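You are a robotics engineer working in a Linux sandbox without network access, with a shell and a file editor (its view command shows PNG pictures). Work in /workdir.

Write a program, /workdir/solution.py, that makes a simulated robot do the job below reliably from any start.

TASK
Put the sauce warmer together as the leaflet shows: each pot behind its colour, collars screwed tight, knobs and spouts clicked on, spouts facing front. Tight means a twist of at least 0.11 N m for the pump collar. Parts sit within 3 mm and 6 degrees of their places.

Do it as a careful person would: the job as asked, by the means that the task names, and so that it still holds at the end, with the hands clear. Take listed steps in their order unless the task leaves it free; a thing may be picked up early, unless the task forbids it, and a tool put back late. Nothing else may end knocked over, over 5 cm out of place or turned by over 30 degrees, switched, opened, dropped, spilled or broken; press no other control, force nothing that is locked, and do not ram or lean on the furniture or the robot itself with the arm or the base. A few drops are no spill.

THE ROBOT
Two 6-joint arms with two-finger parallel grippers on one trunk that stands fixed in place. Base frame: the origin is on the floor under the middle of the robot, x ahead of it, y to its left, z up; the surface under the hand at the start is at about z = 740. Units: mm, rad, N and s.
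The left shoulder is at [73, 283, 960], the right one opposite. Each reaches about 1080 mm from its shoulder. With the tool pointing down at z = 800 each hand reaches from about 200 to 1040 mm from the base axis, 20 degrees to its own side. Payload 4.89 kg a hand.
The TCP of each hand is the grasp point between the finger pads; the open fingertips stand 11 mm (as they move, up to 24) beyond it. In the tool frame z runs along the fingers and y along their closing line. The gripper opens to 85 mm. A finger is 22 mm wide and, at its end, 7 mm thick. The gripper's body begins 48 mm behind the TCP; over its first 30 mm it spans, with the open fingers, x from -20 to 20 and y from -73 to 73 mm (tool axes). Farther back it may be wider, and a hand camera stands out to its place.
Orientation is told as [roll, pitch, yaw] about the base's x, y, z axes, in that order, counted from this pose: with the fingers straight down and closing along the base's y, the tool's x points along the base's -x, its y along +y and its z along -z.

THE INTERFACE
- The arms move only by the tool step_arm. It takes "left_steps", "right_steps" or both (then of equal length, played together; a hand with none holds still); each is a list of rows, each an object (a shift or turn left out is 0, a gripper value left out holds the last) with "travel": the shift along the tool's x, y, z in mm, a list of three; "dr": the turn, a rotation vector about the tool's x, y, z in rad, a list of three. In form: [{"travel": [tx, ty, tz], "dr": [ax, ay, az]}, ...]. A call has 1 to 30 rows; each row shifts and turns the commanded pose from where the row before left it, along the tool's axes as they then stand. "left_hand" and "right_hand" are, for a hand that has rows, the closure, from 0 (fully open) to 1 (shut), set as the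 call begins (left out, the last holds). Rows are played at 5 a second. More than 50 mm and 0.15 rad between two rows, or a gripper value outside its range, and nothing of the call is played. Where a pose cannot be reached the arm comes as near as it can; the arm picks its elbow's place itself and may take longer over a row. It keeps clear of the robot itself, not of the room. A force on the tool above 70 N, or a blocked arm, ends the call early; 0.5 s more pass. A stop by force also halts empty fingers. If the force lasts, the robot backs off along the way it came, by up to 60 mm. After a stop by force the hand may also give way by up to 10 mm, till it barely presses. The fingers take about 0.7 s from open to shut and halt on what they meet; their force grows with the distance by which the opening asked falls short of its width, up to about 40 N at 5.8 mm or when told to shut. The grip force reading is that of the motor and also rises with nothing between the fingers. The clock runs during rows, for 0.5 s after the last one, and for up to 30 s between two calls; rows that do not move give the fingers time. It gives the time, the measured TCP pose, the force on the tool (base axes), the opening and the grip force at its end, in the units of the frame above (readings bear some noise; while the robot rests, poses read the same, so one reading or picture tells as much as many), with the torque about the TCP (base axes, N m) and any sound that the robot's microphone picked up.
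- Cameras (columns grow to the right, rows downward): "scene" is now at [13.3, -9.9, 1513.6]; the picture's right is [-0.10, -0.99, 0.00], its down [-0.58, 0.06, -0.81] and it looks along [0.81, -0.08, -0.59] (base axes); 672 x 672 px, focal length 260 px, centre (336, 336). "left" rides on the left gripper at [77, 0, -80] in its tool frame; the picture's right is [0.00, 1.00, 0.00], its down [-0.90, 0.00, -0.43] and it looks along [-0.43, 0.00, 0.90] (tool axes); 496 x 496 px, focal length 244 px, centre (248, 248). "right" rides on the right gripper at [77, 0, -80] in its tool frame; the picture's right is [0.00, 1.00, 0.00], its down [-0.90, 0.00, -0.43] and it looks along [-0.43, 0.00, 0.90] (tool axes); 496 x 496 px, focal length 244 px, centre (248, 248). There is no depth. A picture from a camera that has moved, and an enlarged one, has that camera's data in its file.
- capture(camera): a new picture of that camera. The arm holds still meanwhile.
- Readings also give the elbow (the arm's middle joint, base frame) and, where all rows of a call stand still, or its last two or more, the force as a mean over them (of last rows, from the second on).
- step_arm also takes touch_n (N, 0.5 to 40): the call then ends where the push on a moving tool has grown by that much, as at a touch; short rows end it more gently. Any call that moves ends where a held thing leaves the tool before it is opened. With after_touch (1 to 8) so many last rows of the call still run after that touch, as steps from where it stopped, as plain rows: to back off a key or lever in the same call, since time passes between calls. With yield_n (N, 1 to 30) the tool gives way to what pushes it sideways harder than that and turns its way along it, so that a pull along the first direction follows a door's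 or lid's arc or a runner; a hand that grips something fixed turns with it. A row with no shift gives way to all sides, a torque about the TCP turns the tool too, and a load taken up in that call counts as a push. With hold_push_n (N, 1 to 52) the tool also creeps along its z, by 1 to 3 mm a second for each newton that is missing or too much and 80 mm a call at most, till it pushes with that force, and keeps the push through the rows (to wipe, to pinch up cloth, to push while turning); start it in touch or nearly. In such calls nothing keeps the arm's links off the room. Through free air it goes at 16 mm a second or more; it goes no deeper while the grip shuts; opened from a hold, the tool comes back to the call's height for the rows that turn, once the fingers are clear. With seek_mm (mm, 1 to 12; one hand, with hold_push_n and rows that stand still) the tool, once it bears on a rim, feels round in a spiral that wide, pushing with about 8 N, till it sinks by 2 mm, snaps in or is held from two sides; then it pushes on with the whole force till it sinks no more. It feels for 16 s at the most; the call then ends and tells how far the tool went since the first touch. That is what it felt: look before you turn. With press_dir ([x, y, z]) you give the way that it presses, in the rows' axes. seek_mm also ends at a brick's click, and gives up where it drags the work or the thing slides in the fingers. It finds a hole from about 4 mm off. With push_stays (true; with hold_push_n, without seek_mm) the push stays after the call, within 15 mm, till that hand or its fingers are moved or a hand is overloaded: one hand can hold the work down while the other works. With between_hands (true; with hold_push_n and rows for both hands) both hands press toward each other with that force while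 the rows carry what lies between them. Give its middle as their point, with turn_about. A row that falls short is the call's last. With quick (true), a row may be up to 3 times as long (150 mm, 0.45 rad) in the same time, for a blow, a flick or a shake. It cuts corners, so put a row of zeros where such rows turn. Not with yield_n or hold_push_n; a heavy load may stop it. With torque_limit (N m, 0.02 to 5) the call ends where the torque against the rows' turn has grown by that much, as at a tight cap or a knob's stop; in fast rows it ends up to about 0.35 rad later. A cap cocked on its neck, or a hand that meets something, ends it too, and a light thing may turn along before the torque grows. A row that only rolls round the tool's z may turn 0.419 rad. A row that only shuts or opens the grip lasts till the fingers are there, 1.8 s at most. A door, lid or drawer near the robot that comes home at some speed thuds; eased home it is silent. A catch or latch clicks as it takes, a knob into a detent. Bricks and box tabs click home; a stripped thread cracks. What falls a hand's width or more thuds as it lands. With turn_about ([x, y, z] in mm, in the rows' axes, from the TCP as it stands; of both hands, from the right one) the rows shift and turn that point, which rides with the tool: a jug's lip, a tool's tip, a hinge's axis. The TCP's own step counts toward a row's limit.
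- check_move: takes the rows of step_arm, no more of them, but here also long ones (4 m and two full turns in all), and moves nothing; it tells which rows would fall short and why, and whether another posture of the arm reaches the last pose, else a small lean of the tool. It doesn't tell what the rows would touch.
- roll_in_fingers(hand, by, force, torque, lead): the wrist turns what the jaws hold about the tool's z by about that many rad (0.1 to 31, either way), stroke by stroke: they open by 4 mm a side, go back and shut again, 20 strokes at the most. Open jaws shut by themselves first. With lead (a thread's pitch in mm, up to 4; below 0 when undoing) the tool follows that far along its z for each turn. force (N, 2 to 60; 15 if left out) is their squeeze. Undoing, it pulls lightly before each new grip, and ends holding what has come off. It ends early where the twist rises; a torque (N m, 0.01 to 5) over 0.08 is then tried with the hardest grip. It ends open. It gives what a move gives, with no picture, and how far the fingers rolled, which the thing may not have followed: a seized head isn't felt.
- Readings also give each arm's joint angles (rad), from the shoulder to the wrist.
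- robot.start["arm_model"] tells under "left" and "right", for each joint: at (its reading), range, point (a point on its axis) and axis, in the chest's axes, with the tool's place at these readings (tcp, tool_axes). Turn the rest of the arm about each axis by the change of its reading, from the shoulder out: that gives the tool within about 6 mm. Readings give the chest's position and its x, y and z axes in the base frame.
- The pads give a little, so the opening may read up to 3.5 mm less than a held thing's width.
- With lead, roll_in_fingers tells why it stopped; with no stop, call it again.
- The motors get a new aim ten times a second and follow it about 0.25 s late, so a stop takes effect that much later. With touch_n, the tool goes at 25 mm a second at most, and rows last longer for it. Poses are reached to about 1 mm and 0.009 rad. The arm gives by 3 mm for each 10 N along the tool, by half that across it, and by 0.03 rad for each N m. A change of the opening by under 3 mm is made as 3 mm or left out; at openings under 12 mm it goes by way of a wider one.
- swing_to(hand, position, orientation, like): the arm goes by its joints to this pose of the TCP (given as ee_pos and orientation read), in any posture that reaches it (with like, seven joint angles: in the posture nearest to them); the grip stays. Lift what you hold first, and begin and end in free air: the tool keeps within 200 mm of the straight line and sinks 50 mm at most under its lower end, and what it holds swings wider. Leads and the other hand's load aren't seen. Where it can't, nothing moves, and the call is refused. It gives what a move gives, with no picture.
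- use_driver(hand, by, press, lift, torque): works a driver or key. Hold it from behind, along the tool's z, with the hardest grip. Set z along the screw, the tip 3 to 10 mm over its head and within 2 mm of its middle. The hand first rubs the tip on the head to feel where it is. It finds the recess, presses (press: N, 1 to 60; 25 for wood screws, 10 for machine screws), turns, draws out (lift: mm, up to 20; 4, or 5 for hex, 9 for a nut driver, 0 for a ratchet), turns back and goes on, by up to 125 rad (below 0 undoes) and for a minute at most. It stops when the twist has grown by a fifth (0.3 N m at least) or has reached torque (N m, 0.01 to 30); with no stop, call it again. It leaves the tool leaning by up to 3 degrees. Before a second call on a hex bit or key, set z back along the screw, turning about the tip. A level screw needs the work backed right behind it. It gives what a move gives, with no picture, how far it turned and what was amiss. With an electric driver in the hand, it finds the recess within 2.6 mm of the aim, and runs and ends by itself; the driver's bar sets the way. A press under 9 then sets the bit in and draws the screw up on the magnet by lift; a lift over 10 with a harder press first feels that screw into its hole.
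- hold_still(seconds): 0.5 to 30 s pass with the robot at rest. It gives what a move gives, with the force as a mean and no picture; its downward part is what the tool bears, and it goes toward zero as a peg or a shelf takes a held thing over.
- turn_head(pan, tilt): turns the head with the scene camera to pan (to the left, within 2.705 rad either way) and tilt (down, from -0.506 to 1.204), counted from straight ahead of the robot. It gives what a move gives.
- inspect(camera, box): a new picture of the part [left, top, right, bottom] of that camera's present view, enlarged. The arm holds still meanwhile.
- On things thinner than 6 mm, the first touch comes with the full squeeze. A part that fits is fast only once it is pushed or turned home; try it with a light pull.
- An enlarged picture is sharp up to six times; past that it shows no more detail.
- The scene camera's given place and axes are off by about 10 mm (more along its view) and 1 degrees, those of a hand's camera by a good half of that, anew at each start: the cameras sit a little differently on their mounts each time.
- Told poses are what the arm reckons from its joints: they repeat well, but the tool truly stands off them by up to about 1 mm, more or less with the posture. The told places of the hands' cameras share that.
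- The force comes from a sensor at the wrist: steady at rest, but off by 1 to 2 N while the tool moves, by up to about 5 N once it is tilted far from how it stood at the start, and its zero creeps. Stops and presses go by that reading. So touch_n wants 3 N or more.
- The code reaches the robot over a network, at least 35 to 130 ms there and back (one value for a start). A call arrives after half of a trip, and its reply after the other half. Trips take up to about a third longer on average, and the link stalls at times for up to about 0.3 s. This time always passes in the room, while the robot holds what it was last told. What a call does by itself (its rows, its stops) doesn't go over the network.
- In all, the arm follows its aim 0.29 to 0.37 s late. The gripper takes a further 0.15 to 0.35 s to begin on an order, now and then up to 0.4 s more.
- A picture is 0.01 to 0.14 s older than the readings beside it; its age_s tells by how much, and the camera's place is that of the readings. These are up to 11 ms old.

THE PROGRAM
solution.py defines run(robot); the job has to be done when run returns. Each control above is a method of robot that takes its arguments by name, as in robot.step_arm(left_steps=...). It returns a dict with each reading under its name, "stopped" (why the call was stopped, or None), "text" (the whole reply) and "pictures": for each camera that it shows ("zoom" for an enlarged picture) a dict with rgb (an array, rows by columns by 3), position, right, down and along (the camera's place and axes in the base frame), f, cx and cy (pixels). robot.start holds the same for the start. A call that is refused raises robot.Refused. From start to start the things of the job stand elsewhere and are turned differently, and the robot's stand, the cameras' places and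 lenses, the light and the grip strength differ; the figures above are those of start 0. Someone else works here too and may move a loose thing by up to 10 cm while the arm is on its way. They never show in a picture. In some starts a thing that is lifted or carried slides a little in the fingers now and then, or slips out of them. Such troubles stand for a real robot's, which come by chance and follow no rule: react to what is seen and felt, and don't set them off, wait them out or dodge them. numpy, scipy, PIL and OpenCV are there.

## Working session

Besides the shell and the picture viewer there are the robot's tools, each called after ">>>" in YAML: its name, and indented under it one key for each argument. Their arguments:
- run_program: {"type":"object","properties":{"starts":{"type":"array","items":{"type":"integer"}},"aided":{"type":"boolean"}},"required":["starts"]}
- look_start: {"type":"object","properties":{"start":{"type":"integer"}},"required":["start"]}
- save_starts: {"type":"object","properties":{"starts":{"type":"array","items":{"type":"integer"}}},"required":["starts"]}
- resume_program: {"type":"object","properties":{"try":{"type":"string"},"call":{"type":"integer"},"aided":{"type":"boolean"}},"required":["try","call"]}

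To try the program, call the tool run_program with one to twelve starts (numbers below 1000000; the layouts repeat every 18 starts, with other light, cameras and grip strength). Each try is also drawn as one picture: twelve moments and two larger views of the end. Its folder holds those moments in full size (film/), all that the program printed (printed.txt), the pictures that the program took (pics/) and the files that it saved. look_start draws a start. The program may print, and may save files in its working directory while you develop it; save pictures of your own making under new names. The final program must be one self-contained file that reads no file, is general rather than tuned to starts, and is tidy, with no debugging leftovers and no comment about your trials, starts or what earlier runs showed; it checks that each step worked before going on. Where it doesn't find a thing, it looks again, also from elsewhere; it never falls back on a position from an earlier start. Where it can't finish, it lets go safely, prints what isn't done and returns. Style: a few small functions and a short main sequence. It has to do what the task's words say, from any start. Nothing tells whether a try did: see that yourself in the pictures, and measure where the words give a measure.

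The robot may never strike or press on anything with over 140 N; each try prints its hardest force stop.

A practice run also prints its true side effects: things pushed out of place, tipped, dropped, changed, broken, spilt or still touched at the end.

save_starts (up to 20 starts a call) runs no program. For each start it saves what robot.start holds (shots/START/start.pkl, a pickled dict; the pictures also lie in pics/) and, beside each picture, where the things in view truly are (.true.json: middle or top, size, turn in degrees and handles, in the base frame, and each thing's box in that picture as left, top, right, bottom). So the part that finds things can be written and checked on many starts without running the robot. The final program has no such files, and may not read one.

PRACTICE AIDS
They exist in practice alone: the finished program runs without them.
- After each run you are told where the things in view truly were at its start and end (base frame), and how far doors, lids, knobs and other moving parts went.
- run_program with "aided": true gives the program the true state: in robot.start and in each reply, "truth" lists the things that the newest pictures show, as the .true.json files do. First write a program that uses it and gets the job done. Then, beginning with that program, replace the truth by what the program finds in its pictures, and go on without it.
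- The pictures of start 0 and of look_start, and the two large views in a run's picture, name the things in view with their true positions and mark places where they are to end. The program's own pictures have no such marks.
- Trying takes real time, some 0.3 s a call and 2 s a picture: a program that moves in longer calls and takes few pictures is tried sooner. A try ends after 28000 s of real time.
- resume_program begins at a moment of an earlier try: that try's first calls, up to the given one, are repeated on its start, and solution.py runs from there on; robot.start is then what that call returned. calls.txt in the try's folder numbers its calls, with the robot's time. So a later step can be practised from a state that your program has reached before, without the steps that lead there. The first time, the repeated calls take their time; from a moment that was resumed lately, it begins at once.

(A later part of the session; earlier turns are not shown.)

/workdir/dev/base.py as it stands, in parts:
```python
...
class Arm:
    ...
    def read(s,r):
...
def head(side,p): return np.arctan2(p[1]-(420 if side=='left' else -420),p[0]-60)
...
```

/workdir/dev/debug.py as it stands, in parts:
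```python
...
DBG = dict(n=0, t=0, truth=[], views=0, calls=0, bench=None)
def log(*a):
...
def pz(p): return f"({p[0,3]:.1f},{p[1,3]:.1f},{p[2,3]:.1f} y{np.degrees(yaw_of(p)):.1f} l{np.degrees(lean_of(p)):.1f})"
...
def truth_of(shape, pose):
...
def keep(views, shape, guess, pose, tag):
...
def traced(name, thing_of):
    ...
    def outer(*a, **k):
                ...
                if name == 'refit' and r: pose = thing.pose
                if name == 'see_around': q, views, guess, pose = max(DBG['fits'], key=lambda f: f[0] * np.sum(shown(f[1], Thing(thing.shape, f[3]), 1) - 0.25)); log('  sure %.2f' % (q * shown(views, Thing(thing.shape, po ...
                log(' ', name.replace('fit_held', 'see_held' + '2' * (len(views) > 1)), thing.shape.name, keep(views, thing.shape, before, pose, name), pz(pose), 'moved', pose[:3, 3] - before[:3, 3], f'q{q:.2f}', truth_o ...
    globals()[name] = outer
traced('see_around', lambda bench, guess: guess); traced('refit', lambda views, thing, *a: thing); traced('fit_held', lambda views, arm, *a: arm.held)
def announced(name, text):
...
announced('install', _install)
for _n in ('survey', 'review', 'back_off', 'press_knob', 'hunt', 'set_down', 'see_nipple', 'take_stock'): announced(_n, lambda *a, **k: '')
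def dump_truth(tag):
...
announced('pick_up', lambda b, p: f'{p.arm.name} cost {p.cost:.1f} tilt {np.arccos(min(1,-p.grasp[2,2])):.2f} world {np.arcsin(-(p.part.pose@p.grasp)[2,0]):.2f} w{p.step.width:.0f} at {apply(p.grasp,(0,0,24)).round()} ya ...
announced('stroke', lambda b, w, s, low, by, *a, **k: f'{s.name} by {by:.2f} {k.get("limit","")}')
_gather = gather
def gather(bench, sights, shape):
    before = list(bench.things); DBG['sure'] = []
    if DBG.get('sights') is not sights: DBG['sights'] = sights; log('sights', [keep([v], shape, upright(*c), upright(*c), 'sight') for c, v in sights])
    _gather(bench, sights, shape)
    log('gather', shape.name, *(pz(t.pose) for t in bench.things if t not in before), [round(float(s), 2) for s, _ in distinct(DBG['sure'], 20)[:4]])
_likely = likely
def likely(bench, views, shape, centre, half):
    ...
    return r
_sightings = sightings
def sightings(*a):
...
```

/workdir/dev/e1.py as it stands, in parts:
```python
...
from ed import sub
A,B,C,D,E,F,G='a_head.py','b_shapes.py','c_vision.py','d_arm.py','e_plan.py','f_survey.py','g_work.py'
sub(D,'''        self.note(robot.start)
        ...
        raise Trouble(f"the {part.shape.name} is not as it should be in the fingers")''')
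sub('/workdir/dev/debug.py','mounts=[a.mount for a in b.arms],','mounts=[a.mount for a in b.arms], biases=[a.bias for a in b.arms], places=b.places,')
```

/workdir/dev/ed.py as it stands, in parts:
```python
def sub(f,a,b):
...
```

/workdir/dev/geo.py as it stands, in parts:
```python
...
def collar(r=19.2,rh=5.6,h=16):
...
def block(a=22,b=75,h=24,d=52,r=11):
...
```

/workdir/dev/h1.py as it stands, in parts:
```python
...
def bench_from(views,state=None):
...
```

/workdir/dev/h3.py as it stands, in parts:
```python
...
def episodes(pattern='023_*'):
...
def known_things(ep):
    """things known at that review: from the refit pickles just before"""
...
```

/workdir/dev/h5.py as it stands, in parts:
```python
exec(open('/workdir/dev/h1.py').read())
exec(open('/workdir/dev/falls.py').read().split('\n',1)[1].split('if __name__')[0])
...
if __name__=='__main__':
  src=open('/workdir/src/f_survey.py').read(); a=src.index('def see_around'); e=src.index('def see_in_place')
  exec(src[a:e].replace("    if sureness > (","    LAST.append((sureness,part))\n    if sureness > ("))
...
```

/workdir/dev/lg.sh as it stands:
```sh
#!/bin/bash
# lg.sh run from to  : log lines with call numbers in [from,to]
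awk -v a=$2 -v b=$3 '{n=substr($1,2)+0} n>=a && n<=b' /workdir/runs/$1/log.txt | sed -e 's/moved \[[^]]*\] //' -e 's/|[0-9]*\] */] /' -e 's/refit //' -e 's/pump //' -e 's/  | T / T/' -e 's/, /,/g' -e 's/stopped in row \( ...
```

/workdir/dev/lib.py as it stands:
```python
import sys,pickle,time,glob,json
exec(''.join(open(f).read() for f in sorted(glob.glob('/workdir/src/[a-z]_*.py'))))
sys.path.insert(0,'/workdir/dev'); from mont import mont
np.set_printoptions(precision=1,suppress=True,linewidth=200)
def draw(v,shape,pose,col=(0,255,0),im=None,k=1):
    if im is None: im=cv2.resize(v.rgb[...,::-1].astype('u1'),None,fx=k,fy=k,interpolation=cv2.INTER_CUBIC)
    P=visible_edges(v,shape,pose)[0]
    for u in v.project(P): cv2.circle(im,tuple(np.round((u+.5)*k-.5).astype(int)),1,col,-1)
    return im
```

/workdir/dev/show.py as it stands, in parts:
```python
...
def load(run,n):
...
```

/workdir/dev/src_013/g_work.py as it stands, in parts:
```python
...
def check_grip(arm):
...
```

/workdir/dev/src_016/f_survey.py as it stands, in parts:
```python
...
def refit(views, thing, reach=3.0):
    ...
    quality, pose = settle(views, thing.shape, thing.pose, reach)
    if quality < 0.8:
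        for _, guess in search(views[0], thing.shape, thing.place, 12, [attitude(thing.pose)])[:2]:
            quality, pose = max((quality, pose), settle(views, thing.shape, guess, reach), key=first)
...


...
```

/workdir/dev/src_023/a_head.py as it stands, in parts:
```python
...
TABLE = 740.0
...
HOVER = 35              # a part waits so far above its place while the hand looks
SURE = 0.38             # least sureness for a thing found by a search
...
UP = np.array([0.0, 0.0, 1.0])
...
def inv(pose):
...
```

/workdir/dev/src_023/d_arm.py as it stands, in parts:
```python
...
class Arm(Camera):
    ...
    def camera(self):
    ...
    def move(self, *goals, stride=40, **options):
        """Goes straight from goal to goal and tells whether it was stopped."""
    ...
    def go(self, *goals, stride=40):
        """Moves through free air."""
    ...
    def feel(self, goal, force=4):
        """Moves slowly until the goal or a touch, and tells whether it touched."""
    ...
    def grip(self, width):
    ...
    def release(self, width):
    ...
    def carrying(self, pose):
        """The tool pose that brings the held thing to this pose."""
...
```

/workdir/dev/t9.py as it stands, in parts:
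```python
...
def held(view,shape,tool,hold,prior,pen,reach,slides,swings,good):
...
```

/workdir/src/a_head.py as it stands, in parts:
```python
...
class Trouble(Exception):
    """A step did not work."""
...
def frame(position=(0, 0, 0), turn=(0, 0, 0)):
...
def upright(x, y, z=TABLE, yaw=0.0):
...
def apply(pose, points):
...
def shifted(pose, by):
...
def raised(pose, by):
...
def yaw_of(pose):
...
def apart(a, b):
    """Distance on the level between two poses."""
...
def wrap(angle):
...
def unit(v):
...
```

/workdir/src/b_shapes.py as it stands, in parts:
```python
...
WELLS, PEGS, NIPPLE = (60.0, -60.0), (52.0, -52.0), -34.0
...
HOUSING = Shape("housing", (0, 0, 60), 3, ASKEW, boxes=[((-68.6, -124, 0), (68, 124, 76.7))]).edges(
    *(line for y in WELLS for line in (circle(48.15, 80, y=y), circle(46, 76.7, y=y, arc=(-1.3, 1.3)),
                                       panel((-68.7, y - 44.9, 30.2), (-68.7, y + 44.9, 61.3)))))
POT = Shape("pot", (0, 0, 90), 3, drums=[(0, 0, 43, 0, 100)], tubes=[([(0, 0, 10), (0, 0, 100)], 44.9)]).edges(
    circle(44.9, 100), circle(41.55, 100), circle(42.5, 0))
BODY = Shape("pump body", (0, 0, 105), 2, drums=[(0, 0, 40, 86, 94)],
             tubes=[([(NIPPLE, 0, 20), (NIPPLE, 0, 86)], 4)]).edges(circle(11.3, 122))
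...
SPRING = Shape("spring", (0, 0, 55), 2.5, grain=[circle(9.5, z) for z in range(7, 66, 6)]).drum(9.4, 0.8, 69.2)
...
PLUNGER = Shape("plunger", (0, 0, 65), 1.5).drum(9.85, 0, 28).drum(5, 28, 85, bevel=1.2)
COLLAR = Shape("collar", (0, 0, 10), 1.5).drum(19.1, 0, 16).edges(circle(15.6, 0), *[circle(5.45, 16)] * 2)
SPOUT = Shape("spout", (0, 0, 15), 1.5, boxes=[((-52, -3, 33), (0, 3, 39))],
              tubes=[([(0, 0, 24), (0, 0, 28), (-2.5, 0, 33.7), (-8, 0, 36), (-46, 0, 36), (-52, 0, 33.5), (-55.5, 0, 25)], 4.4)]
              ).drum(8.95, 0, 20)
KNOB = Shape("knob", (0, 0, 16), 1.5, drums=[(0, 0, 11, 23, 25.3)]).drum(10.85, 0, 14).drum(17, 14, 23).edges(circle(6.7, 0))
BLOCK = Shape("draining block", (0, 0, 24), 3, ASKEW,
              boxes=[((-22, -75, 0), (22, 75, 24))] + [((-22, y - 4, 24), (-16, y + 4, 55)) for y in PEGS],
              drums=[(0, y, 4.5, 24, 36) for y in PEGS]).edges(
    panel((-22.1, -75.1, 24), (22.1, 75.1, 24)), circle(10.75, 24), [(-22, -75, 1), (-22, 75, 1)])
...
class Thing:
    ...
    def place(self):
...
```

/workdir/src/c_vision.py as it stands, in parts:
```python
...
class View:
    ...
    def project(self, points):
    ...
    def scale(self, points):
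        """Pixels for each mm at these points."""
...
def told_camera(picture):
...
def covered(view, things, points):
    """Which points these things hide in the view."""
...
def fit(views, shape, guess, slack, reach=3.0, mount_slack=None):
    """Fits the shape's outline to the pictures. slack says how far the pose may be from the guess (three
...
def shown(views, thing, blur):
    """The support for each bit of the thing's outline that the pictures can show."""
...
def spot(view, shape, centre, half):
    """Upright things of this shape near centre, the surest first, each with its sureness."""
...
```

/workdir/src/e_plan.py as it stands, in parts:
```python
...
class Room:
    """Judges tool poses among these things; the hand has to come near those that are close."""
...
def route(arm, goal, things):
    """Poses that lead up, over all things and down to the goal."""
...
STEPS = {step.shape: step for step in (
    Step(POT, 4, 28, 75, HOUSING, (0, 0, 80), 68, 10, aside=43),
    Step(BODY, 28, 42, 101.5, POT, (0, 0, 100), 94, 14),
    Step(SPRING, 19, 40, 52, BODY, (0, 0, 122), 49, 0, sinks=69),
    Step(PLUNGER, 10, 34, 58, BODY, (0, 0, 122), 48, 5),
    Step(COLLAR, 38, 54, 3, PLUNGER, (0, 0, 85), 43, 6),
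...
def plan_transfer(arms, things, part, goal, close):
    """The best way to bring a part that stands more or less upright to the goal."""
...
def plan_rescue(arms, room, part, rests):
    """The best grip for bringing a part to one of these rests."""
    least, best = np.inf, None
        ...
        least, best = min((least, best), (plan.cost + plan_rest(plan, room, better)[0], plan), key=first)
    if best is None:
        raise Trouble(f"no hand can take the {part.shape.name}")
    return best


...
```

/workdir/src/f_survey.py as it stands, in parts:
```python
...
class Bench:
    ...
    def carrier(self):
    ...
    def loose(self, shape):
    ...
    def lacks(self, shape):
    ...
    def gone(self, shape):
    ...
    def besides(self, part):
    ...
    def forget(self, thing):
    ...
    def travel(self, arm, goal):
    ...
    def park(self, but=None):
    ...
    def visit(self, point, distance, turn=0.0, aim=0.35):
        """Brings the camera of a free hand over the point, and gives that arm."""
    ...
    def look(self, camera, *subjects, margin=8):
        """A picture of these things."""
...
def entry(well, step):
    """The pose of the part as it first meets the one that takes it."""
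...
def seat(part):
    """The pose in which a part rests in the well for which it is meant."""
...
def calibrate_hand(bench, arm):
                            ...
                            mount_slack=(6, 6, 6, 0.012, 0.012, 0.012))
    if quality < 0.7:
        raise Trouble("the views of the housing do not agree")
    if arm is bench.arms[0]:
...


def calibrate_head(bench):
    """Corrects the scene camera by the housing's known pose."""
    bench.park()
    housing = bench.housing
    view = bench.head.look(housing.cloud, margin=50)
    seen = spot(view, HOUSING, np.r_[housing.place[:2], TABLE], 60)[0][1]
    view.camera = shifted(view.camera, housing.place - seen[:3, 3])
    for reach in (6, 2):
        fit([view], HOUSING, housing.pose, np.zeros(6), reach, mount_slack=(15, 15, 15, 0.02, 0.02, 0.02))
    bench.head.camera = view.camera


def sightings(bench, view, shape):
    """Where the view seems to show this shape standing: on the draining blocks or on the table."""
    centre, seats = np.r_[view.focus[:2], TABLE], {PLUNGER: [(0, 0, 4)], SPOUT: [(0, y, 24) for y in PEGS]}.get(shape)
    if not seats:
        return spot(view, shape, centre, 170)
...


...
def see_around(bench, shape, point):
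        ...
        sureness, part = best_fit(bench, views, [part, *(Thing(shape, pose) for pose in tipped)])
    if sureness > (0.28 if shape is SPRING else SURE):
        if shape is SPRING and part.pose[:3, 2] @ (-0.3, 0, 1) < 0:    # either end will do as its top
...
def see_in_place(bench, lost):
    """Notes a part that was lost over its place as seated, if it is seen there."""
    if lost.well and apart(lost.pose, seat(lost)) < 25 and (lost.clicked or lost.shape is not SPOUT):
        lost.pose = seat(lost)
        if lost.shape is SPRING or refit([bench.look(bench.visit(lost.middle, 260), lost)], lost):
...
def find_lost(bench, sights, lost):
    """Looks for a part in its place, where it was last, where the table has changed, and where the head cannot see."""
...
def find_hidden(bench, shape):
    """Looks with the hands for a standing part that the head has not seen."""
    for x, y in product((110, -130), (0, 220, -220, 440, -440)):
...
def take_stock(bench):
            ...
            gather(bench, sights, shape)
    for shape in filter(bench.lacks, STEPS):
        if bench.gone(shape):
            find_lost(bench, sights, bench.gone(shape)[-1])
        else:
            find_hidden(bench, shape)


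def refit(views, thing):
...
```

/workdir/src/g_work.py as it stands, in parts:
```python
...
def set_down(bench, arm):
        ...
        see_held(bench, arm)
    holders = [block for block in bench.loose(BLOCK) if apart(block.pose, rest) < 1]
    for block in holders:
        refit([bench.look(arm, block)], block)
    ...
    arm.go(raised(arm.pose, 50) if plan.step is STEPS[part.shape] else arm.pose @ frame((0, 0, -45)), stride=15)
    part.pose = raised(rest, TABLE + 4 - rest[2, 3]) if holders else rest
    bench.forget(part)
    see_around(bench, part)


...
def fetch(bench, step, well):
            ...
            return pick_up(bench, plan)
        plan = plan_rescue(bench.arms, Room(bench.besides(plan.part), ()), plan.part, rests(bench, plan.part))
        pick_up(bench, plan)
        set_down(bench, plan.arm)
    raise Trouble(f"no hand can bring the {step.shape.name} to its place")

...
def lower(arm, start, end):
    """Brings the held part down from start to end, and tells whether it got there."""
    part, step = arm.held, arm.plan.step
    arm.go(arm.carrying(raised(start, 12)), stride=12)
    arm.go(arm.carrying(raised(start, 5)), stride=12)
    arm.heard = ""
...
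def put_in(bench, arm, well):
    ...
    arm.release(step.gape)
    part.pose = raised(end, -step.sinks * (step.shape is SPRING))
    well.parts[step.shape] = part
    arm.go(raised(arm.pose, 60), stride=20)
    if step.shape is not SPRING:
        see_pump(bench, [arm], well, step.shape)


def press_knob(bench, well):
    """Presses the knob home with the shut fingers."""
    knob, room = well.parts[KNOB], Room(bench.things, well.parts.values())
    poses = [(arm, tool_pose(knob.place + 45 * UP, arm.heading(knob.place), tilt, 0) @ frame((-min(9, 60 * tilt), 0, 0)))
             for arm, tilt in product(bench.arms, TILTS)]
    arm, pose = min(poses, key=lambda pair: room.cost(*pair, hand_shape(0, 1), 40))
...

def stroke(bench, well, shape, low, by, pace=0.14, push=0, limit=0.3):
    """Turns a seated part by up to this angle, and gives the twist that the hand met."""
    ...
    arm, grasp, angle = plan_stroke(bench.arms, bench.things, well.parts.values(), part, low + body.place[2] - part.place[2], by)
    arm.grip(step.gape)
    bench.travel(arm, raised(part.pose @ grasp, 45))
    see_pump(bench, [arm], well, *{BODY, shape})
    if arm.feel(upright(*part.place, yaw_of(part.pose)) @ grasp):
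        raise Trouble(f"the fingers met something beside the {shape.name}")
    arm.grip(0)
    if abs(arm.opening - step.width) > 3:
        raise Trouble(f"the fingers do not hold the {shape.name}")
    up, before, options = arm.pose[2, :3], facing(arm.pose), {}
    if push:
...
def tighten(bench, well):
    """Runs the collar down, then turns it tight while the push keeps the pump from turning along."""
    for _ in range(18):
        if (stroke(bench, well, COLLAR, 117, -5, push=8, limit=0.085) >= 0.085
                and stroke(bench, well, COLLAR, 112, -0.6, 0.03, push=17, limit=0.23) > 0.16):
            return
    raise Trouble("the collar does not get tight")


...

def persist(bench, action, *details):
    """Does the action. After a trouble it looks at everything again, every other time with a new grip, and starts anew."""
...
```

```bash
cd /workdir; dev/lg.sh 023_start34 343 470 170 | grep -v "TRUTH\|\] \. " | head -50; grep -n "refit draining block.*q0\.[0-5]" runs/023_*/log.txt | cut -c1-150
```

```text
[343] DROP plunger (817.9,329.0,773.7 y-4.8 l0.0)
[345] !!! TROUBLE the fingers do not hold the plunger
[345] > back_off 
[349] > review 
[350] housing 121 (872.9,90.6,740.2 y0.0 l0.1) q0.85 Td(0.9,0.6,-1.4) y0 l0
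[351] draining block 122 (819.5,333.3,740.1 y-5.2 l0.2) q0.66 
[352] collar 123 (731.8,66.2,740.2 y-0.0 l0.2) q0.83 Td(-2.2,0.2,0.2) y-7 l0
[353] collar 124 (701.2,186.1,740.2 y0.0 l0.2) q0.85 Td(-3.8,2.1,0.2) y142 l0
[354] spout 125 (823.4,387.7,764.0 y-5.5 l0.1) q0.95 Td(2.0,7.2,-1.6) y-5 l0
[355] knob 126 (683.6,2.5,740.1 y-0.1 l0.2) q0.86 Td(-4.4,-1.5,-0.3) y1 l0
[356] knob 127 (718.3,295.5,740.1 y0.1 l0.1) q0.82 Td(-3.8,3.5,-0.3) y-111 l0
[356] > take_stock 
[364] sights [128,129,130,131,132,133,134,135]
[364] gather draining block [0.58,0.55,0.43,0.38]
[364] gather plunger [0.57]
[364] gather spout []
[364] > hunt 
[368] likely plunger 136 [812. 331.] 20s (818.1,329.4,746.0 y0.0 l0.0) Td(1.1,0.4,2.5) y-9 l0
[374] sure 0.61 lacks
[374] see_around plunger 137 (817.9,329.8,743.3 y-0.1 l0.0) q0.90 Td(0.9,0.8,-0.2) y-9 l0
[380] sure 0.10 lacks
[380] see_around plunger 138 (803.5,324.7,820.6 y-57.8 l136.9) q0.34 Td(0.9,-29.5,3.6) y-9 l0
[386] sure 0.24 lacks
[386] see_around plunger 139 (809.4,388.2,750.2 y-100.3 l90.1) q0.45 Td(-15.1,17.3,-35.9) y-9 l0
[386] > hunt 
[390] likely plunger 140 [700. 260.] 15s (797.4,376.8,761.9 y-100.8 l90.0) Td(-27.6,6.1,-24.1) y-9 l0
[396] sure 0.25 lacks
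[396] see_around plunger 141 (810.7,381.5,744.8 y-107.8 l73.0) q0.47 Td(-19.4,14.0,-28.8) y-9 l0
[402] sure 0.24 lacks
[402] see_around plunger 142 (796.4,255.4,754.3 y87.8 l95.3) q0.49 Td(-19.2,-31.3,-35.6) y-9 l0
[408] sure 0.20 lacks
[408] see_around plunger 143 (809.0,379.9,748.0 y-106.7 l76.1) q0.40 Td(-20.2,11.5,-27.8) y-9 l0
[408] > hunt 
[412] likely plunger 144 [980. 260.] 17s (1031.4,232.0,785.8 y-85.7 l120.0) Td(217.2,-133.7,-21.5) y-9 l0
[418] sure 0.16 lacks
[418] see_around plunger 145 (1034.3,168.3,750.9 y88.0 l60.7) q0.38 Td(217.0,-123.7,-14.3) y-9 l0
[424] sure 0.10 lacks
[424] see_around plunger 146 (1029.9,91.5,747.5 y101.2 l89.6) q0.26 Td(204.7,-195.8,-38.2) y-9 l0
[430] sure 0.12 lacks
[430] see_around plunger 147 (1016.3,299.4,750.1 y-86.8 l87.2) q0.36 Td(201.7,-72.0,-33.8) y-9 l0
[430] > hunt 
[434] likely plunger 148 [700. 560.] 6s (619.9,634.0,765.7 y0.0 l105.0) Td(-156.1,305.0,-31.3) y-9 l0
[440] sure 0.03 lacks
[440] see_around plunger 149 (622.2,628.0,741.9 y12.5 l85.3) q0.12 Td(-153.4,308.1,-40.7) y-9 l0
[446] sure 0.07 lacks
[446] see_around plunger 150 (609.4,543.5,745.9 y-86.3 l88.5) q0.22 Td(-204.8,172.1,-39.0) y-9 l0
[452] sure 0.09 lacks
[452] see_around plunger 151 (609.4,491.4,746.2 y-86.1 l89.2) q0.27 Td(-204.7,120.0,-39.2) y-9 l0
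[452] > hunt 
[456] likely plunger 152 [980. 560.] 14s (1084.1,520.0,802.8 y-21.2 l135.0) Td(295.1,180.2,-13.3) y-9 l0
```

```bash
cd /workdir; grep "gather\|calib\|sights" runs/023_start34/log.txt | head -50 | cut -c1-200; dev/lg.sh 023_start34 176 200 170 | grep -v "TRUTH\|\] \. "
```

```text
[13|28] calib 1 (873.0,90.5,740.4 y-0.1 l0.0) q0.98  | T d(1.0,0.5,-1.3) y0 l0
[22|50] calib 2 (872.7,89.7,739.7 y0.0 l0.0) q0.97  | T d(0.7,-0.3,-1.9) y0 l0
[24|57] calib 3 (873.0,90.5,740.0 y-0.1 l0.0) q0.65  | T d(1.0,0.5,-1.6) y0 l0
[32|57] sights [4, 5, 6, 7, 8, 9, 10, 11]
[32|57] gather pot (883.4,-108.8,740.0 y-0.0 l0.0) [0.5, 0.48, 0.27, 0.27]
[32|57] gather pump body (921.9,-276.4,740.0 y2.5 l0.0) (976.3,514.5,740.0 y-4.2 l0.0) [0.51, 0.41, 0.18, 0.18]
[32|57] gather draining block (819.2,333.3,740.0 y-5.1 l0.0) [0.62, 0.53, 0.44, 0.4]
[32|57] gather collar (732.0,66.2,740.0 y0.0 l0.0) (701.3,186.1,740.0 y-0.0 l0.0) [0.88, 0.87, 0.34, 0.33]
[32|57] gather knob (683.8,2.5,740.0 y-0.0 l0.0) (718.4,295.6,740.0 y0.0 l0.0) [0.8, 0.79, 0.42, 0.32]
[32|57] gather plunger (818.6,335.1,744.0 y-5.1 l0.0) [0.56]
[32|57] gather spout (823.2,387.4,764.0 y-2.9 l0.0) [0.52]
[32|57] gather spring (900.7,251.2,740.0 y0.0 l0.0) (765.8,-302.7,740.0 y0.0 l0.0) [0.61, 0.52, 0.38, 0.28]
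[34|77] sights [12]
[34|77] gather pot [0.29, 0.29, 0.19, 0.16]
[36|80] sights [13]
[36|80] gather pot [0.5, 0.49, 0.11]
[38|83] sights [14]
[38|83] gather pot (922.8,335.3,740.0 y0.0 l0.0) [0.81, 0.23, 0.16, 0.14]
[40|86] sights [15]
[40|86] gather plunger []
[42|89] sights [16]
[42|89] gather plunger []
[44|93] sights [17]
[44|93] gather plunger []
[47|104] sights [18]
[47|104] gather plunger []
[50|114] sights [19]
[50|114] gather plunger []
[52|118] sights [20]
[52|118] gather plunger []
[54|123] sights [21]
[54|123] gather plunger []
[57|133] sights [22]
[57|133] gather plunger []
[60|142] sights [23]
[60|142] gather plunger []
[63|150] sights [24]
[63|150] gather plunger []
[66|160] sights [25]
[66|160] gather spout []
[68|163] sights [26]
[68|163] gather spout []
[70|166] sights [27]
[70|166] gather spout []
[73|177] sights [28]
[73|177] gather spout []
[76|187] sights [29]
[76|187] gather spout []
[78|191] sights [30]
[78|191] gather spout []
[177] !!! TROUBLE the fingers do not hold the body
[177] > back_off 
[181] > review 
[182] housing 59 (873.0,90.5,740.1 y-0.1 l0.0) q0.86 Td(1.0,0.5,-1.5) y0 l0
[183] draining block 60 (819.5,333.3,740.1 y-5.2 l0.1) q0.67 
[184] spring 61 (900.6,251.1,740.0 y-0.0 l0.0) q0.91 Td(5.6,5.1,-0.4) y66 l0
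[185] spring 62 (765.2,-302.3,740.0 y0.0 l0.2) q0.90 Td(0.2,-6.4,-0.4) y131 l0
[186] plunger 63 (818.6,335.0,744.0 y-5.0 l0.1) q0.94 Td(1.5,6.1,0.5) y-5 l0
[187] collar 64 (731.9,66.2,740.1 y0.0 l0.1) q0.82 Td(-2.1,0.2,0.1) y-7 l0
[188] collar 65 (701.3,186.1,740.1 y0.0 l0.1) q0.85 Td(-3.8,2.1,0.1) y142 l0
[189] spout 66 (823.4,387.8,764.0 y-5.5 l0.0) q0.93 Td(2.1,7.2,-1.6) y-5 l0
[190] knob 67 (683.6,2.5,740.0 y-0.0 l0.1) q0.84 Td(-4.4,-1.5,-0.3) y1 l0
[191] knob 68 (718.2,295.5,740.0 y0.1 l0.1) q0.83 Td(-3.8,3.5,-0.3) y-111 l0
[191] > take_stock 
[199] sights [69,70,71,72,73,74,75,76]
[199] gather body [0.5,0.22,0.19,0.19]
[199] gather draining block [0.58,0.43,0.42,0.37]
[199] gather plunger []
[199] gather spout []
[199] > hunt 
```

```bash
cd /workdir; for f in runs/0{16,17,18,19,20,21,22,23}_*/log.txt; do echo -n "$(basename $(dirname $f)) "; grep -m1 "calib 3 " $f | grep -o "q0\.[0-9]*" | tr '\n' ' '; done; echo; ls runs/023_start34/pics | head -14; cat runs/023_start34/pics/$(ls runs/023_start34/pics | grep "scene.json" | sed -n 2p); python3 dev/show.py 2 700 023_start34 3 023_start30 3 >/dev/null 2>&1
```

```text
016_start11 q0.97 016_start17 q0.97 016_start4 q0.98 016_start5 q0.98 017_start1 q0.99 017_start17 q0.98 017_start3 q0.99 017_start5 q0.97 018_start10 q0.98 018_start6 q0.99 018_start7 q0.97 018_start8 q0.97 019_start12 q0.99 019_start13 q0.70 019_start14 q0.98 019_start15 q0.99 020_start0 q0.98 020_start16 q0.98 020_start2 q0.97 020_start9 q0.98 021_start12 q0.99 021_start13 q0.70 021_start14 q0.98 021_start15 q0.99 022_start1 q0.99 022_start10 q0.97 022_start11 q0.97 022_start3 q0.99 022_start5 q0.97 022_start6 q0.99 022_start7 q0.97 022_start8 q0.97 023_start27 q0.98 023_start28 q0.98 023_start29 q0.97 023_start30 q0.98 023_start31 q0.99 023_start32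 q0.99 023_start33 q0.98 023_start34 q0.65 
000_left.json
000_left.png
000_right.json
000_right.png
000_scene.json
000_scene.png
002_scene.json
002_scene.png
006_zoom.json
006_zoom.png
009_zoom.json
009_zoom.png
011_zoom.json
011_zoom.png
{"position": [9.1, 9.4, 1504.7], "right": [0.0985, -0.9951, 0.0], "down": [-0.6553, -0.0649, -0.7526], "along": [0.7489, 0.0741, -0.6585], "f": 267.7, "cx": 336.0, "cy": 336.0, "age_s": 0.104}
```

View /workdir/dev/m.png

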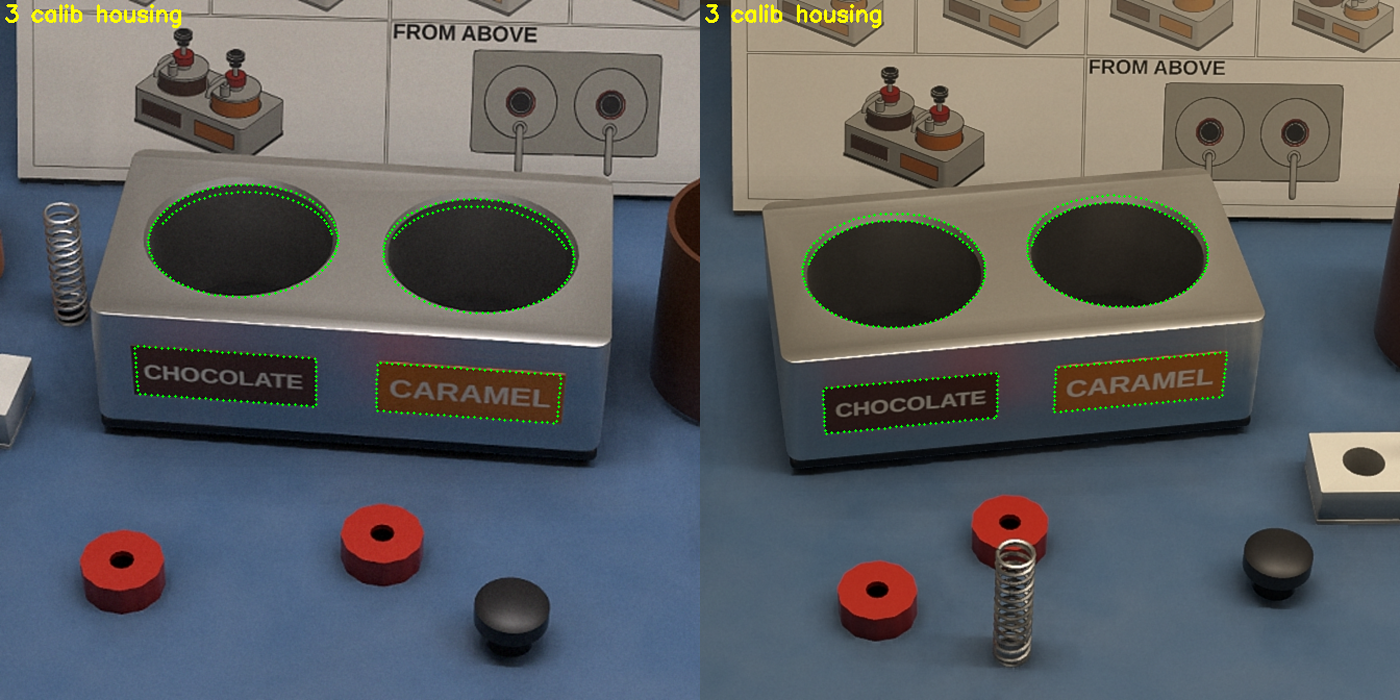

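```bash
cd /workdir; python3 - <<'EOF'
exec(open('/workdir/dev/ed.py').read())
s=open('src/f_survey.py').read()
a=s.index('def calibrate_head'); b=s.index('def sightings')
s=s[:a]+'''def calibrate_head(bench):
    """Corrects the scene camera by the housing's known pose."""
    bench.park()
    housing, fits = bench.housing, []
    view = bench.head.look(housing.cloud, margin=50)
    seen = spot(view, HOUSING, np.r_[housing.place[:2], TABLE], 60)[0][1]
    rough, ray = shifted(view.camera, housing.place - seen[:3, 3]), unit(view.focus - view.eye)
    for higher, nearer in product((0, -3, 3), (0, -15, 15)):
        view.camera = shifted(rough, higher * UP + nearer * ray)
        for reach in (6, 2):
            quality, _ = fit([view], HOUSING, housing.pose, np.zeros(6), reach, mount_slack=(15, 15, 15, 0.02, 0.02, 0.02))
        fits.append((round(quality, 1), view.camera))
    bench.head.camera = max(fits, key=first)[1]


'''+s[b:]
open('src/f_survey.py','w').write(s)
sub('f_survey.py','if sureness > (0.28 if shape is SPRING else SURE):','if sureness > 0.32:')
EOF
cat > dev/h6.py <<'EOF'
exec(open('/workdir/dev/h1.py').read())
import re,types
src=open('/workdir/src/f_survey.py').read(); a=src.index('def calibrate_head'); e=src.index('def sightings')
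exec(src[a:e].replace("    bench.head.camera =","    print([round(q,2) for q,_ in fits],end=' ')\n    bench.head.camera =").replace('round(quality, 1)','quality' if len(sys.argv)>1 else 'round(quality, 1)'))
seen=set()
for r in sorted(glob.glob('/workdir/runs/02[0-3]_*')+glob.glob('/workdir/runs/019_*')):
    run=r.split('/')[-1]; n=int(run.split('start')[1])
    if n in seen: continue
    seen.add(n)
    d,vs,sh=load(run,3); v=vs[0]; old=v.camera.copy()
    v.camera=told_camera(json.load(open(r+'/pics/002_scene.json'))); v.focus=apply(d['pose'],(0,0,38))
    b=types.SimpleNamespace(park=lambda:0,housing=Thing(HOUSING,d['guess']),head=types.SimpleNamespace(look=lambda *a,**k:v))
    print(n,end=' '); calibrate_head(b); new=b.head.camera
    pts=np.array([(750,-400,740),(750,500,740),(950,500,740.)]); v.camera=old; p0=v.project(pts); v.camera=new; p1=v.project(pts)
    print((np.linalg.norm(p1-p0,axis=1)/v.scale(pts)).round(1),flush=True)
EOF
OMP_NUM_THREADS=1 python3 dev/h6.py 1
```

```text
12 [0.99, 0.99, 0.99, 0.99, 0.99, 0.99, 0.99, 0.99, 0.99] [0. 0. 0.]
13 [0.7, 0.7, 0.98, 0.98, 0.7, 0.98, 0.7, 0.7, 0.98] [ 6.5 11.4 14.3]
14 [0.98, 0.98, 0.98, 0.98, 0.98, 0.98, 0.98, 0.64, 0.98] [0. 0. 0.]
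15 [0.99, 0.99, 0.99, 0.99, 0.99, 0.99, 0.99, 0.99, 0.99] [0. 0. 0.]
0 [0.98, 0.98, 0.98, 0.98, 0.98, 0.98, 0.98, 0.98, 0.98] [0. 0. 0.]
16 [0.98, 0.98, 0.98, 0.98, 0.98, 0.98, 0.98, 0.98, 0.98] [0. 0. 0.]
2 [0.97, 0.97, 0.97, 0.97, 0.97, 0.97, 0.97, 0.97, 0.97] [0. 0. 0.]
9 [0.98, 0.98, 0.98, 0.98, 0.98, 0.98, 0.98, 0.98, 0.98] [0. 0. 0.]
1 [0.99, 0.99, 0.99, 0.99, 0.99, 0.99, 0.99, 0.99, 0.99] [0. 0. 0.]
10 [0.97, 0.66, 0.97, 0.97, 0.97, 0.97, 0.97, 0.65, 0.97] [0. 0. 0.]
11 [0.97, 0.97, 0.97, 0.97, 0.97, 0.97, 0.97, 0.97, 0.97] [0. 0. 0.]
3 [0.99, 0.99, 0.99, 0.99, 0.99, 0.99, 0.99, 0.64, 0.99] [0. 0. 0.]
5 [0.97, 0.98, 0.97, 0.97, 0.97, 0.97, 0.98, 0.98, 0.97] [0. 0. 0.]
6 [0.99, 0.99, 0.99, 0.99, 0.99, 0.99, 0.99, 0.99, 0.99] [0. 0. 0.]
7 [0.97, 0.97, 0.97, 0.97, 0.97, 0.97, 0.97, 0.97, 0.97] [0. 0. 0.]
8 [0.97, 0.97, 0.97, 0.97, 0.97, 0.97, 0.97, 0.97, 0.97] [0. 0. 0.]
27 [0.98, 0.98, 0.98, 0.98, 0.98, 0.98, 0.98, 0.98, 0.98] [0. 0. 0.]
28 [0.98, 0.98, 0.98, 0.98, 0.98, 0.98, 0.98, 0.98, 0.98] [0. 0. 0.]
29 [0.97, 0.97, 0.97, 0.97, 0.97, 0.97, 0.97, 0.97, 0.97] [0. 0. 0.]
30 [0.98, 0.98, 0.98, 0.98, 0.98, 0.98, 0.98, 0.98, 0.98] [0. 0. 0.]
31 [0.99, 0.99, 0.99, 0.99, 0.99, 0.99, 0.99, 0.99, 0.99] [0. 0. 0.]
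32 [0.99, 0.99, 0.99, 0.99, 0.99, 0.99, 0.99, 0.99, 0.99] [0. 0. 0.]
33 [0.98, 0.98, 0.98, 0.98, 0.98, 0.98, 0.98, 0.98, 0.98] [0. 0. 0.]
34 [0.65, 0.65, 0.98, 0.98, 0.65, 0.98, 0.65, 0.65, 0.98] [8.7 7.9 9.8]
```

```bash
cd /workdir; grep -h "calib [12] " runs/0{16,17,18,19,20,21,22,23}_*/log.txt | grep -o "q[01]\.[0-9]*" | sort | uniq -c | tr '\n' ' '; python3 - <<'EOF'
exec(open('/workdir/dev/ed.py').read())
sub('f_survey.py','fits.append((round(quality, 1), view.camera))','fits.append((quality, view.camera))')
sub('f_survey.py','''    for shape in filter(bench.lacks, STEPS):
        if bench.gone(shape):
            find_lost(bench, sights, bench.gone(shape)[-1])
        else:
            find_hidden(bench, shape)
''','''    for shape in filter(bench.lacks, missing):
        if shape in STEPS and bench.gone(shape):
            find_lost(bench, sights, bench.gone(shape)[-1])
        find_hidden(bench, shape)
''')
sub('f_survey.py','for a standing part that the head','for a standing thing that the head')
sub('g_work.py','''    holders = [block for block in bench.loose(BLOCK) if apart(block.pose, rest) < 1]
''','''    bench.park(but=arm)
    holders = [block for block in bench.loose(BLOCK) if apart(block.pose, rest) < 1]
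''')
sub('g_work.py','''    part.pose = raised(rest, TABLE + 4 - rest[2, 3]) if holders else rest
    bench.forget(part)
    see_around(bench, part)
''','''    part.pose, part.well = rest, None
    bench.forget(part)
    see_around(bench, part.shape, part.middle)
''')
sub('g_work.py','''    part, step = arm.held, arm.plan.step
    for misses, offset''','''    part, step = arm.held, arm.plan.step
    part.well = well
    for misses, offset''')
sub('g_work.py','''    part.pose = raised(end, -step.sinks * (step.shape is SPRING))
    well.parts[step.shape] = part
    arm.go(raised(arm.pose, 60), stride=20)
    if step.shape is not SPRING:
        see_pump(bench, [arm], well, step.shape)
''','''    part.pose = raised(end, -step.sinks)
    well.parts[step.shape] = part
    arm.go(raised(arm.pose, 60), stride=20)
    if step.shape is not SPRING and not refit([bench.look(arm, part)], part):
        bench.forget(well.parts.pop(step.shape))
        raise Trouble(f"the {step.shape.name} is not seen in its place")
''')
sub('g_work.py','''def stroke(bench, well, shape, low, by, pace=0.14, push=0, limit=0.3):''','''def lay_hold(bench, well, arm, part, grasp):
    """Closes the fingers on a seated part."""
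    step = STEPS[part.shape]
    arm.grip(step.gape)
    bench.travel(arm, raised(part.pose @ grasp, 45))
    see_pump(bench, [arm], well, *{BODY, part.shape})
    if arm.feel(upright(*part.place, yaw_of(part.pose)) @ grasp):
        raise Trouble(f"the fingers met something beside the {part.shape.name}")
    arm.grip(0)
    if abs(arm.opening - step.width) > 3:
        raise Trouble(f"the fingers do not hold the {part.shape.name}")


def stroke(bench, well, shape, low, by, pace=0.14, push=0, limit=0.3):''')
sub('g_work.py','''    arm.grip(step.gape)
    bench.travel(arm, raised(part.pose @ grasp, 45))
    see_pump(bench, [arm], well, *{BODY, shape})
    if arm.feel(upright(*part.place, yaw_of(part.pose)) @ grasp):
        raise Trouble(f"the fingers met something beside the {shape.name}")
    arm.grip(0)
    if abs(arm.opening - step.width) > 3:
        raise Trouble(f"the fingers do not hold the {shape.name}")
''','''    lay_hold(bench, well, arm, part, grasp)
''')
sub('g_work.py','''    for _ in range(18):
        if (stroke(bench, well, COLLAR, 117, -5, push=8, limit=0.085) >= 0.085
                and stroke(bench, well, COLLAR, 112, -0.6, 0.03, push=17, limit=0.23) > 0.16):
            return
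    raise Trouble("the collar does not get tight")
''','''    collar, body = well.parts[COLLAR], well.parts[BODY]
    for _ in range(18):
        if (stroke(bench, well, COLLAR, 117, -5, push=8, limit=0.085) >= 0.085
                and stroke(bench, well, COLLAR, 112, -0.6, 0.03, push=17, limit=0.23) > 0.16
                and collar.place[2] - body.place[2] < 113):
            return
    raise Trouble("the collar does not get tight")


def aim_spout(bench, well):
    """Checks the pump's top, and moves the spout until it and the nipple under it face the front."""
    spout, body = well.parts[SPOUT], well.parts[BODY]
    for _ in range(4):
        see_pump(bench, [bench.visit(spout.place, 230)], well, BODY, SPOUT, *{KNOB} & set(well.parts))
        front = upright(*body.place[:2], spout.place[2], yaw_of(bench.housing.pose)) @ frame((NIPPLE, 0, 0))
        if apart(front, spout.pose) < 2 and abs(wrap(yaw_of(front) - yaw_of(spout.pose))) < 0.06:
            return
        plan = plan_transfer(bench.arms, bench.things, spout, front, well.parts.values())
        if np.isinf(plan.cost):
            break
        lay_hold(bench, well, plan.arm, spout, plan.grasp)
        plan.arm.move(front @ inv(upright(*spout.place, yaw_of(spout.pose))) @ plan.arm.pose, stride=1)
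        spout.pose = front
        plan.arm.release(plan.step.gape)
        plan.arm.go(raised(plan.arm.pose, 50), stride=20)
    raise Trouble("the spout does not turn to the front")
''')
sub('g_work.py','''        press_knob(bench, well)

''','''        press_knob(bench, well)
    if SPOUT in well.parts:
        aim_spout(bench, well)

''')
sub('g_work.py','''        plan = plan_rescue(bench.arms, Room(bench.besides(plan.part), ()), plan.part, rests(bench, plan.part))
        pick_up(bench, plan)
        set_down(bench, plan.arm)
    raise''','''        rescue = plan_rescue(bench.arms, Room(bench.besides(plan.part), ()), plan.part, rests(bench, plan.part))
        if rescue is None:
            break
        pick_up(bench, rescue)
        set_down(bench, rescue.arm)
    if plan.part in bench.things:
        bench.forget(plan.part)
    raise''')
sub('e_plan.py','''    if best is None:
        raise Trouble(f"no hand can take the {part.shape.name}")
''','')
sub('e_plan.py','to one of these rests."""','to one of these rests, or None."""')
s=open('src/g_work.py').read(); a=s.index('def persist')
s=s[:a]+'''def persist(bench, name, action, *details):
    """Does the action. After a trouble it looks at everything again, every other time with a new grip, and starts anew."""
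    for tries in range(8):
        try:
            if tries:
                back_off(bench)
            if tries and action is not survey:
                review(bench)
            if bench.carrier and (tries % 2 == 0 or bench.carrier.plan.spin is None):
                set_down(bench, bench.carrier)
            return action(bench, *details)
        except Trouble as trouble:
            print(f"Trouble with {name}: {trouble}.")
    raise Trouble(f"Not done: {name} and all that follows.")


def run(robot):
    bench = Bench(robot)
    try:
        persist(bench, "the first look round", survey)
        for step, well in product(STEPS.values(), bench.wells):
            persist(bench, f"the {well.name} {step.shape.name}", install, step, well)
    except Trouble as trouble:
        print(trouble)
        with suppress(Trouble):
            back_off(bench)
            if bench.carrier:
                set_down(bench, bench.carrier)
    with suppress(Trouble):
        bench.park()
'''
open('src/g_work.py','w').write(s)

# debug wrapper
D='/workdir/dev/debug.py'
sub(D,"""                if name == 'see_around': q, views, guess, pose = max(DBG['fits'], key=lambda f: f[0] * np.sum(shown(f[1], Thing(thing.shape, f[3]), 1) - 0.25)); log('  sure %.2f' % (q * shown(views, Thing(thing.shape, pose), 1).mean()), 'lacks' if a[0].lacks(thing.shape) else 'noted')
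""","")
sub(D,"traced('see_around', lambda bench, guess: guess); ","")
sub(D,"'press_knob', 'hunt', ","'press_knob', 'aim_spout', 'see_in_place', 'find_hidden', ")
sub(D,"log('sights', [keep([v], shape, upright(*c), upright(*c), 'sight') for c, v in sights])","log('sights', [keep([v], shape, upright(*v.focus), upright(*v.focus), 'sight') for v in sights])")
s=open(D).read(); a=s.index('_likely = likely'); b=s.index('_sightings = sightings')
s=s[:a]+'''_best_fit, _see_around = best_fit, see_around
def best_fit(bench, views, parts):
    r = _best_fit(bench, views, parts); DBG['best'] = (views, *r); return r
def see_around(bench, shape, point):
    n, t0 = len(bench.things), time.time(); _see_around(bench, shape, point); views, sure, part = DBG['best']
    pose = part.pose if part else upright(*point[:2])
    log('  see_around', shape.name, keep(views, shape, upright(*point[:2]), pose, 'see_around'), 'at', point[:2].round(), pz(pose), f'sure {sure:.2f}', 'noted' if len(bench.things) > n else 'NO', f'{time.time()-t0:.0f}s', truth_of(shape, pose))
'''+s[b:]
s=s.replace("announced('stroke'","announced('lay_hold', lambda b, w, a, p, g: p.shape.name)\nannounced('stroke'")
open(D,'w').write(s)
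EOF
cat > dev/x_drop.py <<'EOF'
RNG = np.random.default_rng(); DBG['most'] = 12; DBG['tried'] = set(); DBG['cap'] = 2900
ODDS = {POT: 0.1, BODY: 0.15, SPRING: 0.3, PLUNGER: 0.25, COLLAR: 0.2, SPOUT: 0.5, KNOB: 0.25}
def drop(arm):
    log('  DROP', arm.held.shape.name, pz(arm.held.pose)); w = arm.opening
    arm.move(arm.pose @ frame((RNG.uniform(-s, s), RNG.uniform(-s, s), -4)) if (s := DBG['shake']) else arm.pose, stride=8, **{arm.name + '_hand': float(1 - (w + 8) / 85)})
    arm.grip(0); arm.check_grip()
_line_up = line_up
def line_up(bench, arm, well, doubt):
    step = arm.plan.step; shape = step.shape; fresh = (shape, well.name) not in DBG['tried']; DBG['tried'].add((shape, well.name))
    if fresh and RNG.random() < ODDS[shape]:
        DBG['shake'] = 6
        if shape is not BODY and RNG.random() < (0.9 if shape in (PLUNGER, KNOB) else 0.5):
            way = route(arm, arm.carrying(raised(entry(well, step), HOVER) @ frame(turn=arm.plan.spin * UP)), bench.things)
            arm.go(*way[:int(RNG.integers(1, 6))])
        drop(arm)
    start = _line_up(bench, arm, well, doubt)
    if fresh and RNG.random() < 0.2:
        DBG['shake'] = 0
        arm.go(arm.carrying(raised(start, RNG.choice([25, 12, 5]))), stride=12); drop(arm)
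    return start
_aim = aim_spout
def aim_spout(bench, well):
    if ('aim', well.name) not in DBG['tried'] and RNG.random() < 0.4:
        DBG['tried'].add(('aim', well.name)); log('  SKEW')
        stroke(bench, well, COLLAR, 112, RNG.choice([-0.13, 0.13])) ; s = well.parts[SPOUT]; b = well.parts[BODY]
        s.pose = upright(*apply(b.pose, (NIPPLE, 0, 99)), yaw_of(b.pose))
    _aim(bench, well)
EOF
dev/build.sh dev/x_drop.py
```

```text
      1 q0.94       2 q0.95       2 q0.96      30 q0.97      33 q0.98      12 q0.99 1675 solution.py
```

```bash
cd /workdir; python3 - <<'EOF'
exec(open('/workdir/dev/ed.py').read())
sub('f_survey.py','    if quality < 0.7:\n        raise Trouble("the views','    if quality < 0.8:\n        raise Trouble("the views')
sub('f_survey.py','''    if lost.well and apart(lost.pose, seat(lost)) < 25 and (lost.clicked or lost.shape is not SPOUT):
''','''    if not lost.well or lost.shape in lost.well.parts or (lost.shape is SPOUT and not lost.clicked):
        return
    if apart(lost.pose, seat(lost)) < 25:
''')
EOF
dev/build.sh dev/x_drop.py
cat > dev/h7.py <<'EOF'
exec(open('/workdir/dev/h3.py').read().rsplit("if __name__",1)[0])
ep=[e for e in episodes('023_start30') if e['shape'] is SPRING][0]
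things=known_things(ep); V=lambda l:[load(ep['run'],a)[1][0] for a in l]
now=V(ep['now']); now[0].blockers=things; b=bench_from(now[:1]); b.first_sights=V(ep['ref'])
def see_around(bench,shape,point): print('around',point)
def see_in_place(bench,lost): print('in place')
find_lost(b,now,Thing(SPRING,upright(860,90,900)))
print(covered(now[0],[],np.zeros((3,3))), np.ones(3,bool)&~covered(now[0],[],np.zeros((3,3))))
EOF
python3 dev/h7.py
```

```text
1677 solution.py
around [860.3  90.  740. ]
around [694.8  42.8 760. ]
around [1030.1 -207.3  760. ]
around [996.3 573.7 760. ]
in place
around [790.3  90.  740. ]
around [860.3  20.  740. ]
around [930.3  90.  740. ]
around [930.3  20.  740. ]
around [930.3 160.  740. ]
around [860.3 -50.  740. ]
around [1000.3   90.   740. ]
around [790.3 230.  740. ]
around [930.3 -50.  740. ]
around [1000.3   20.   740. ]
False [ True  True  True]
```

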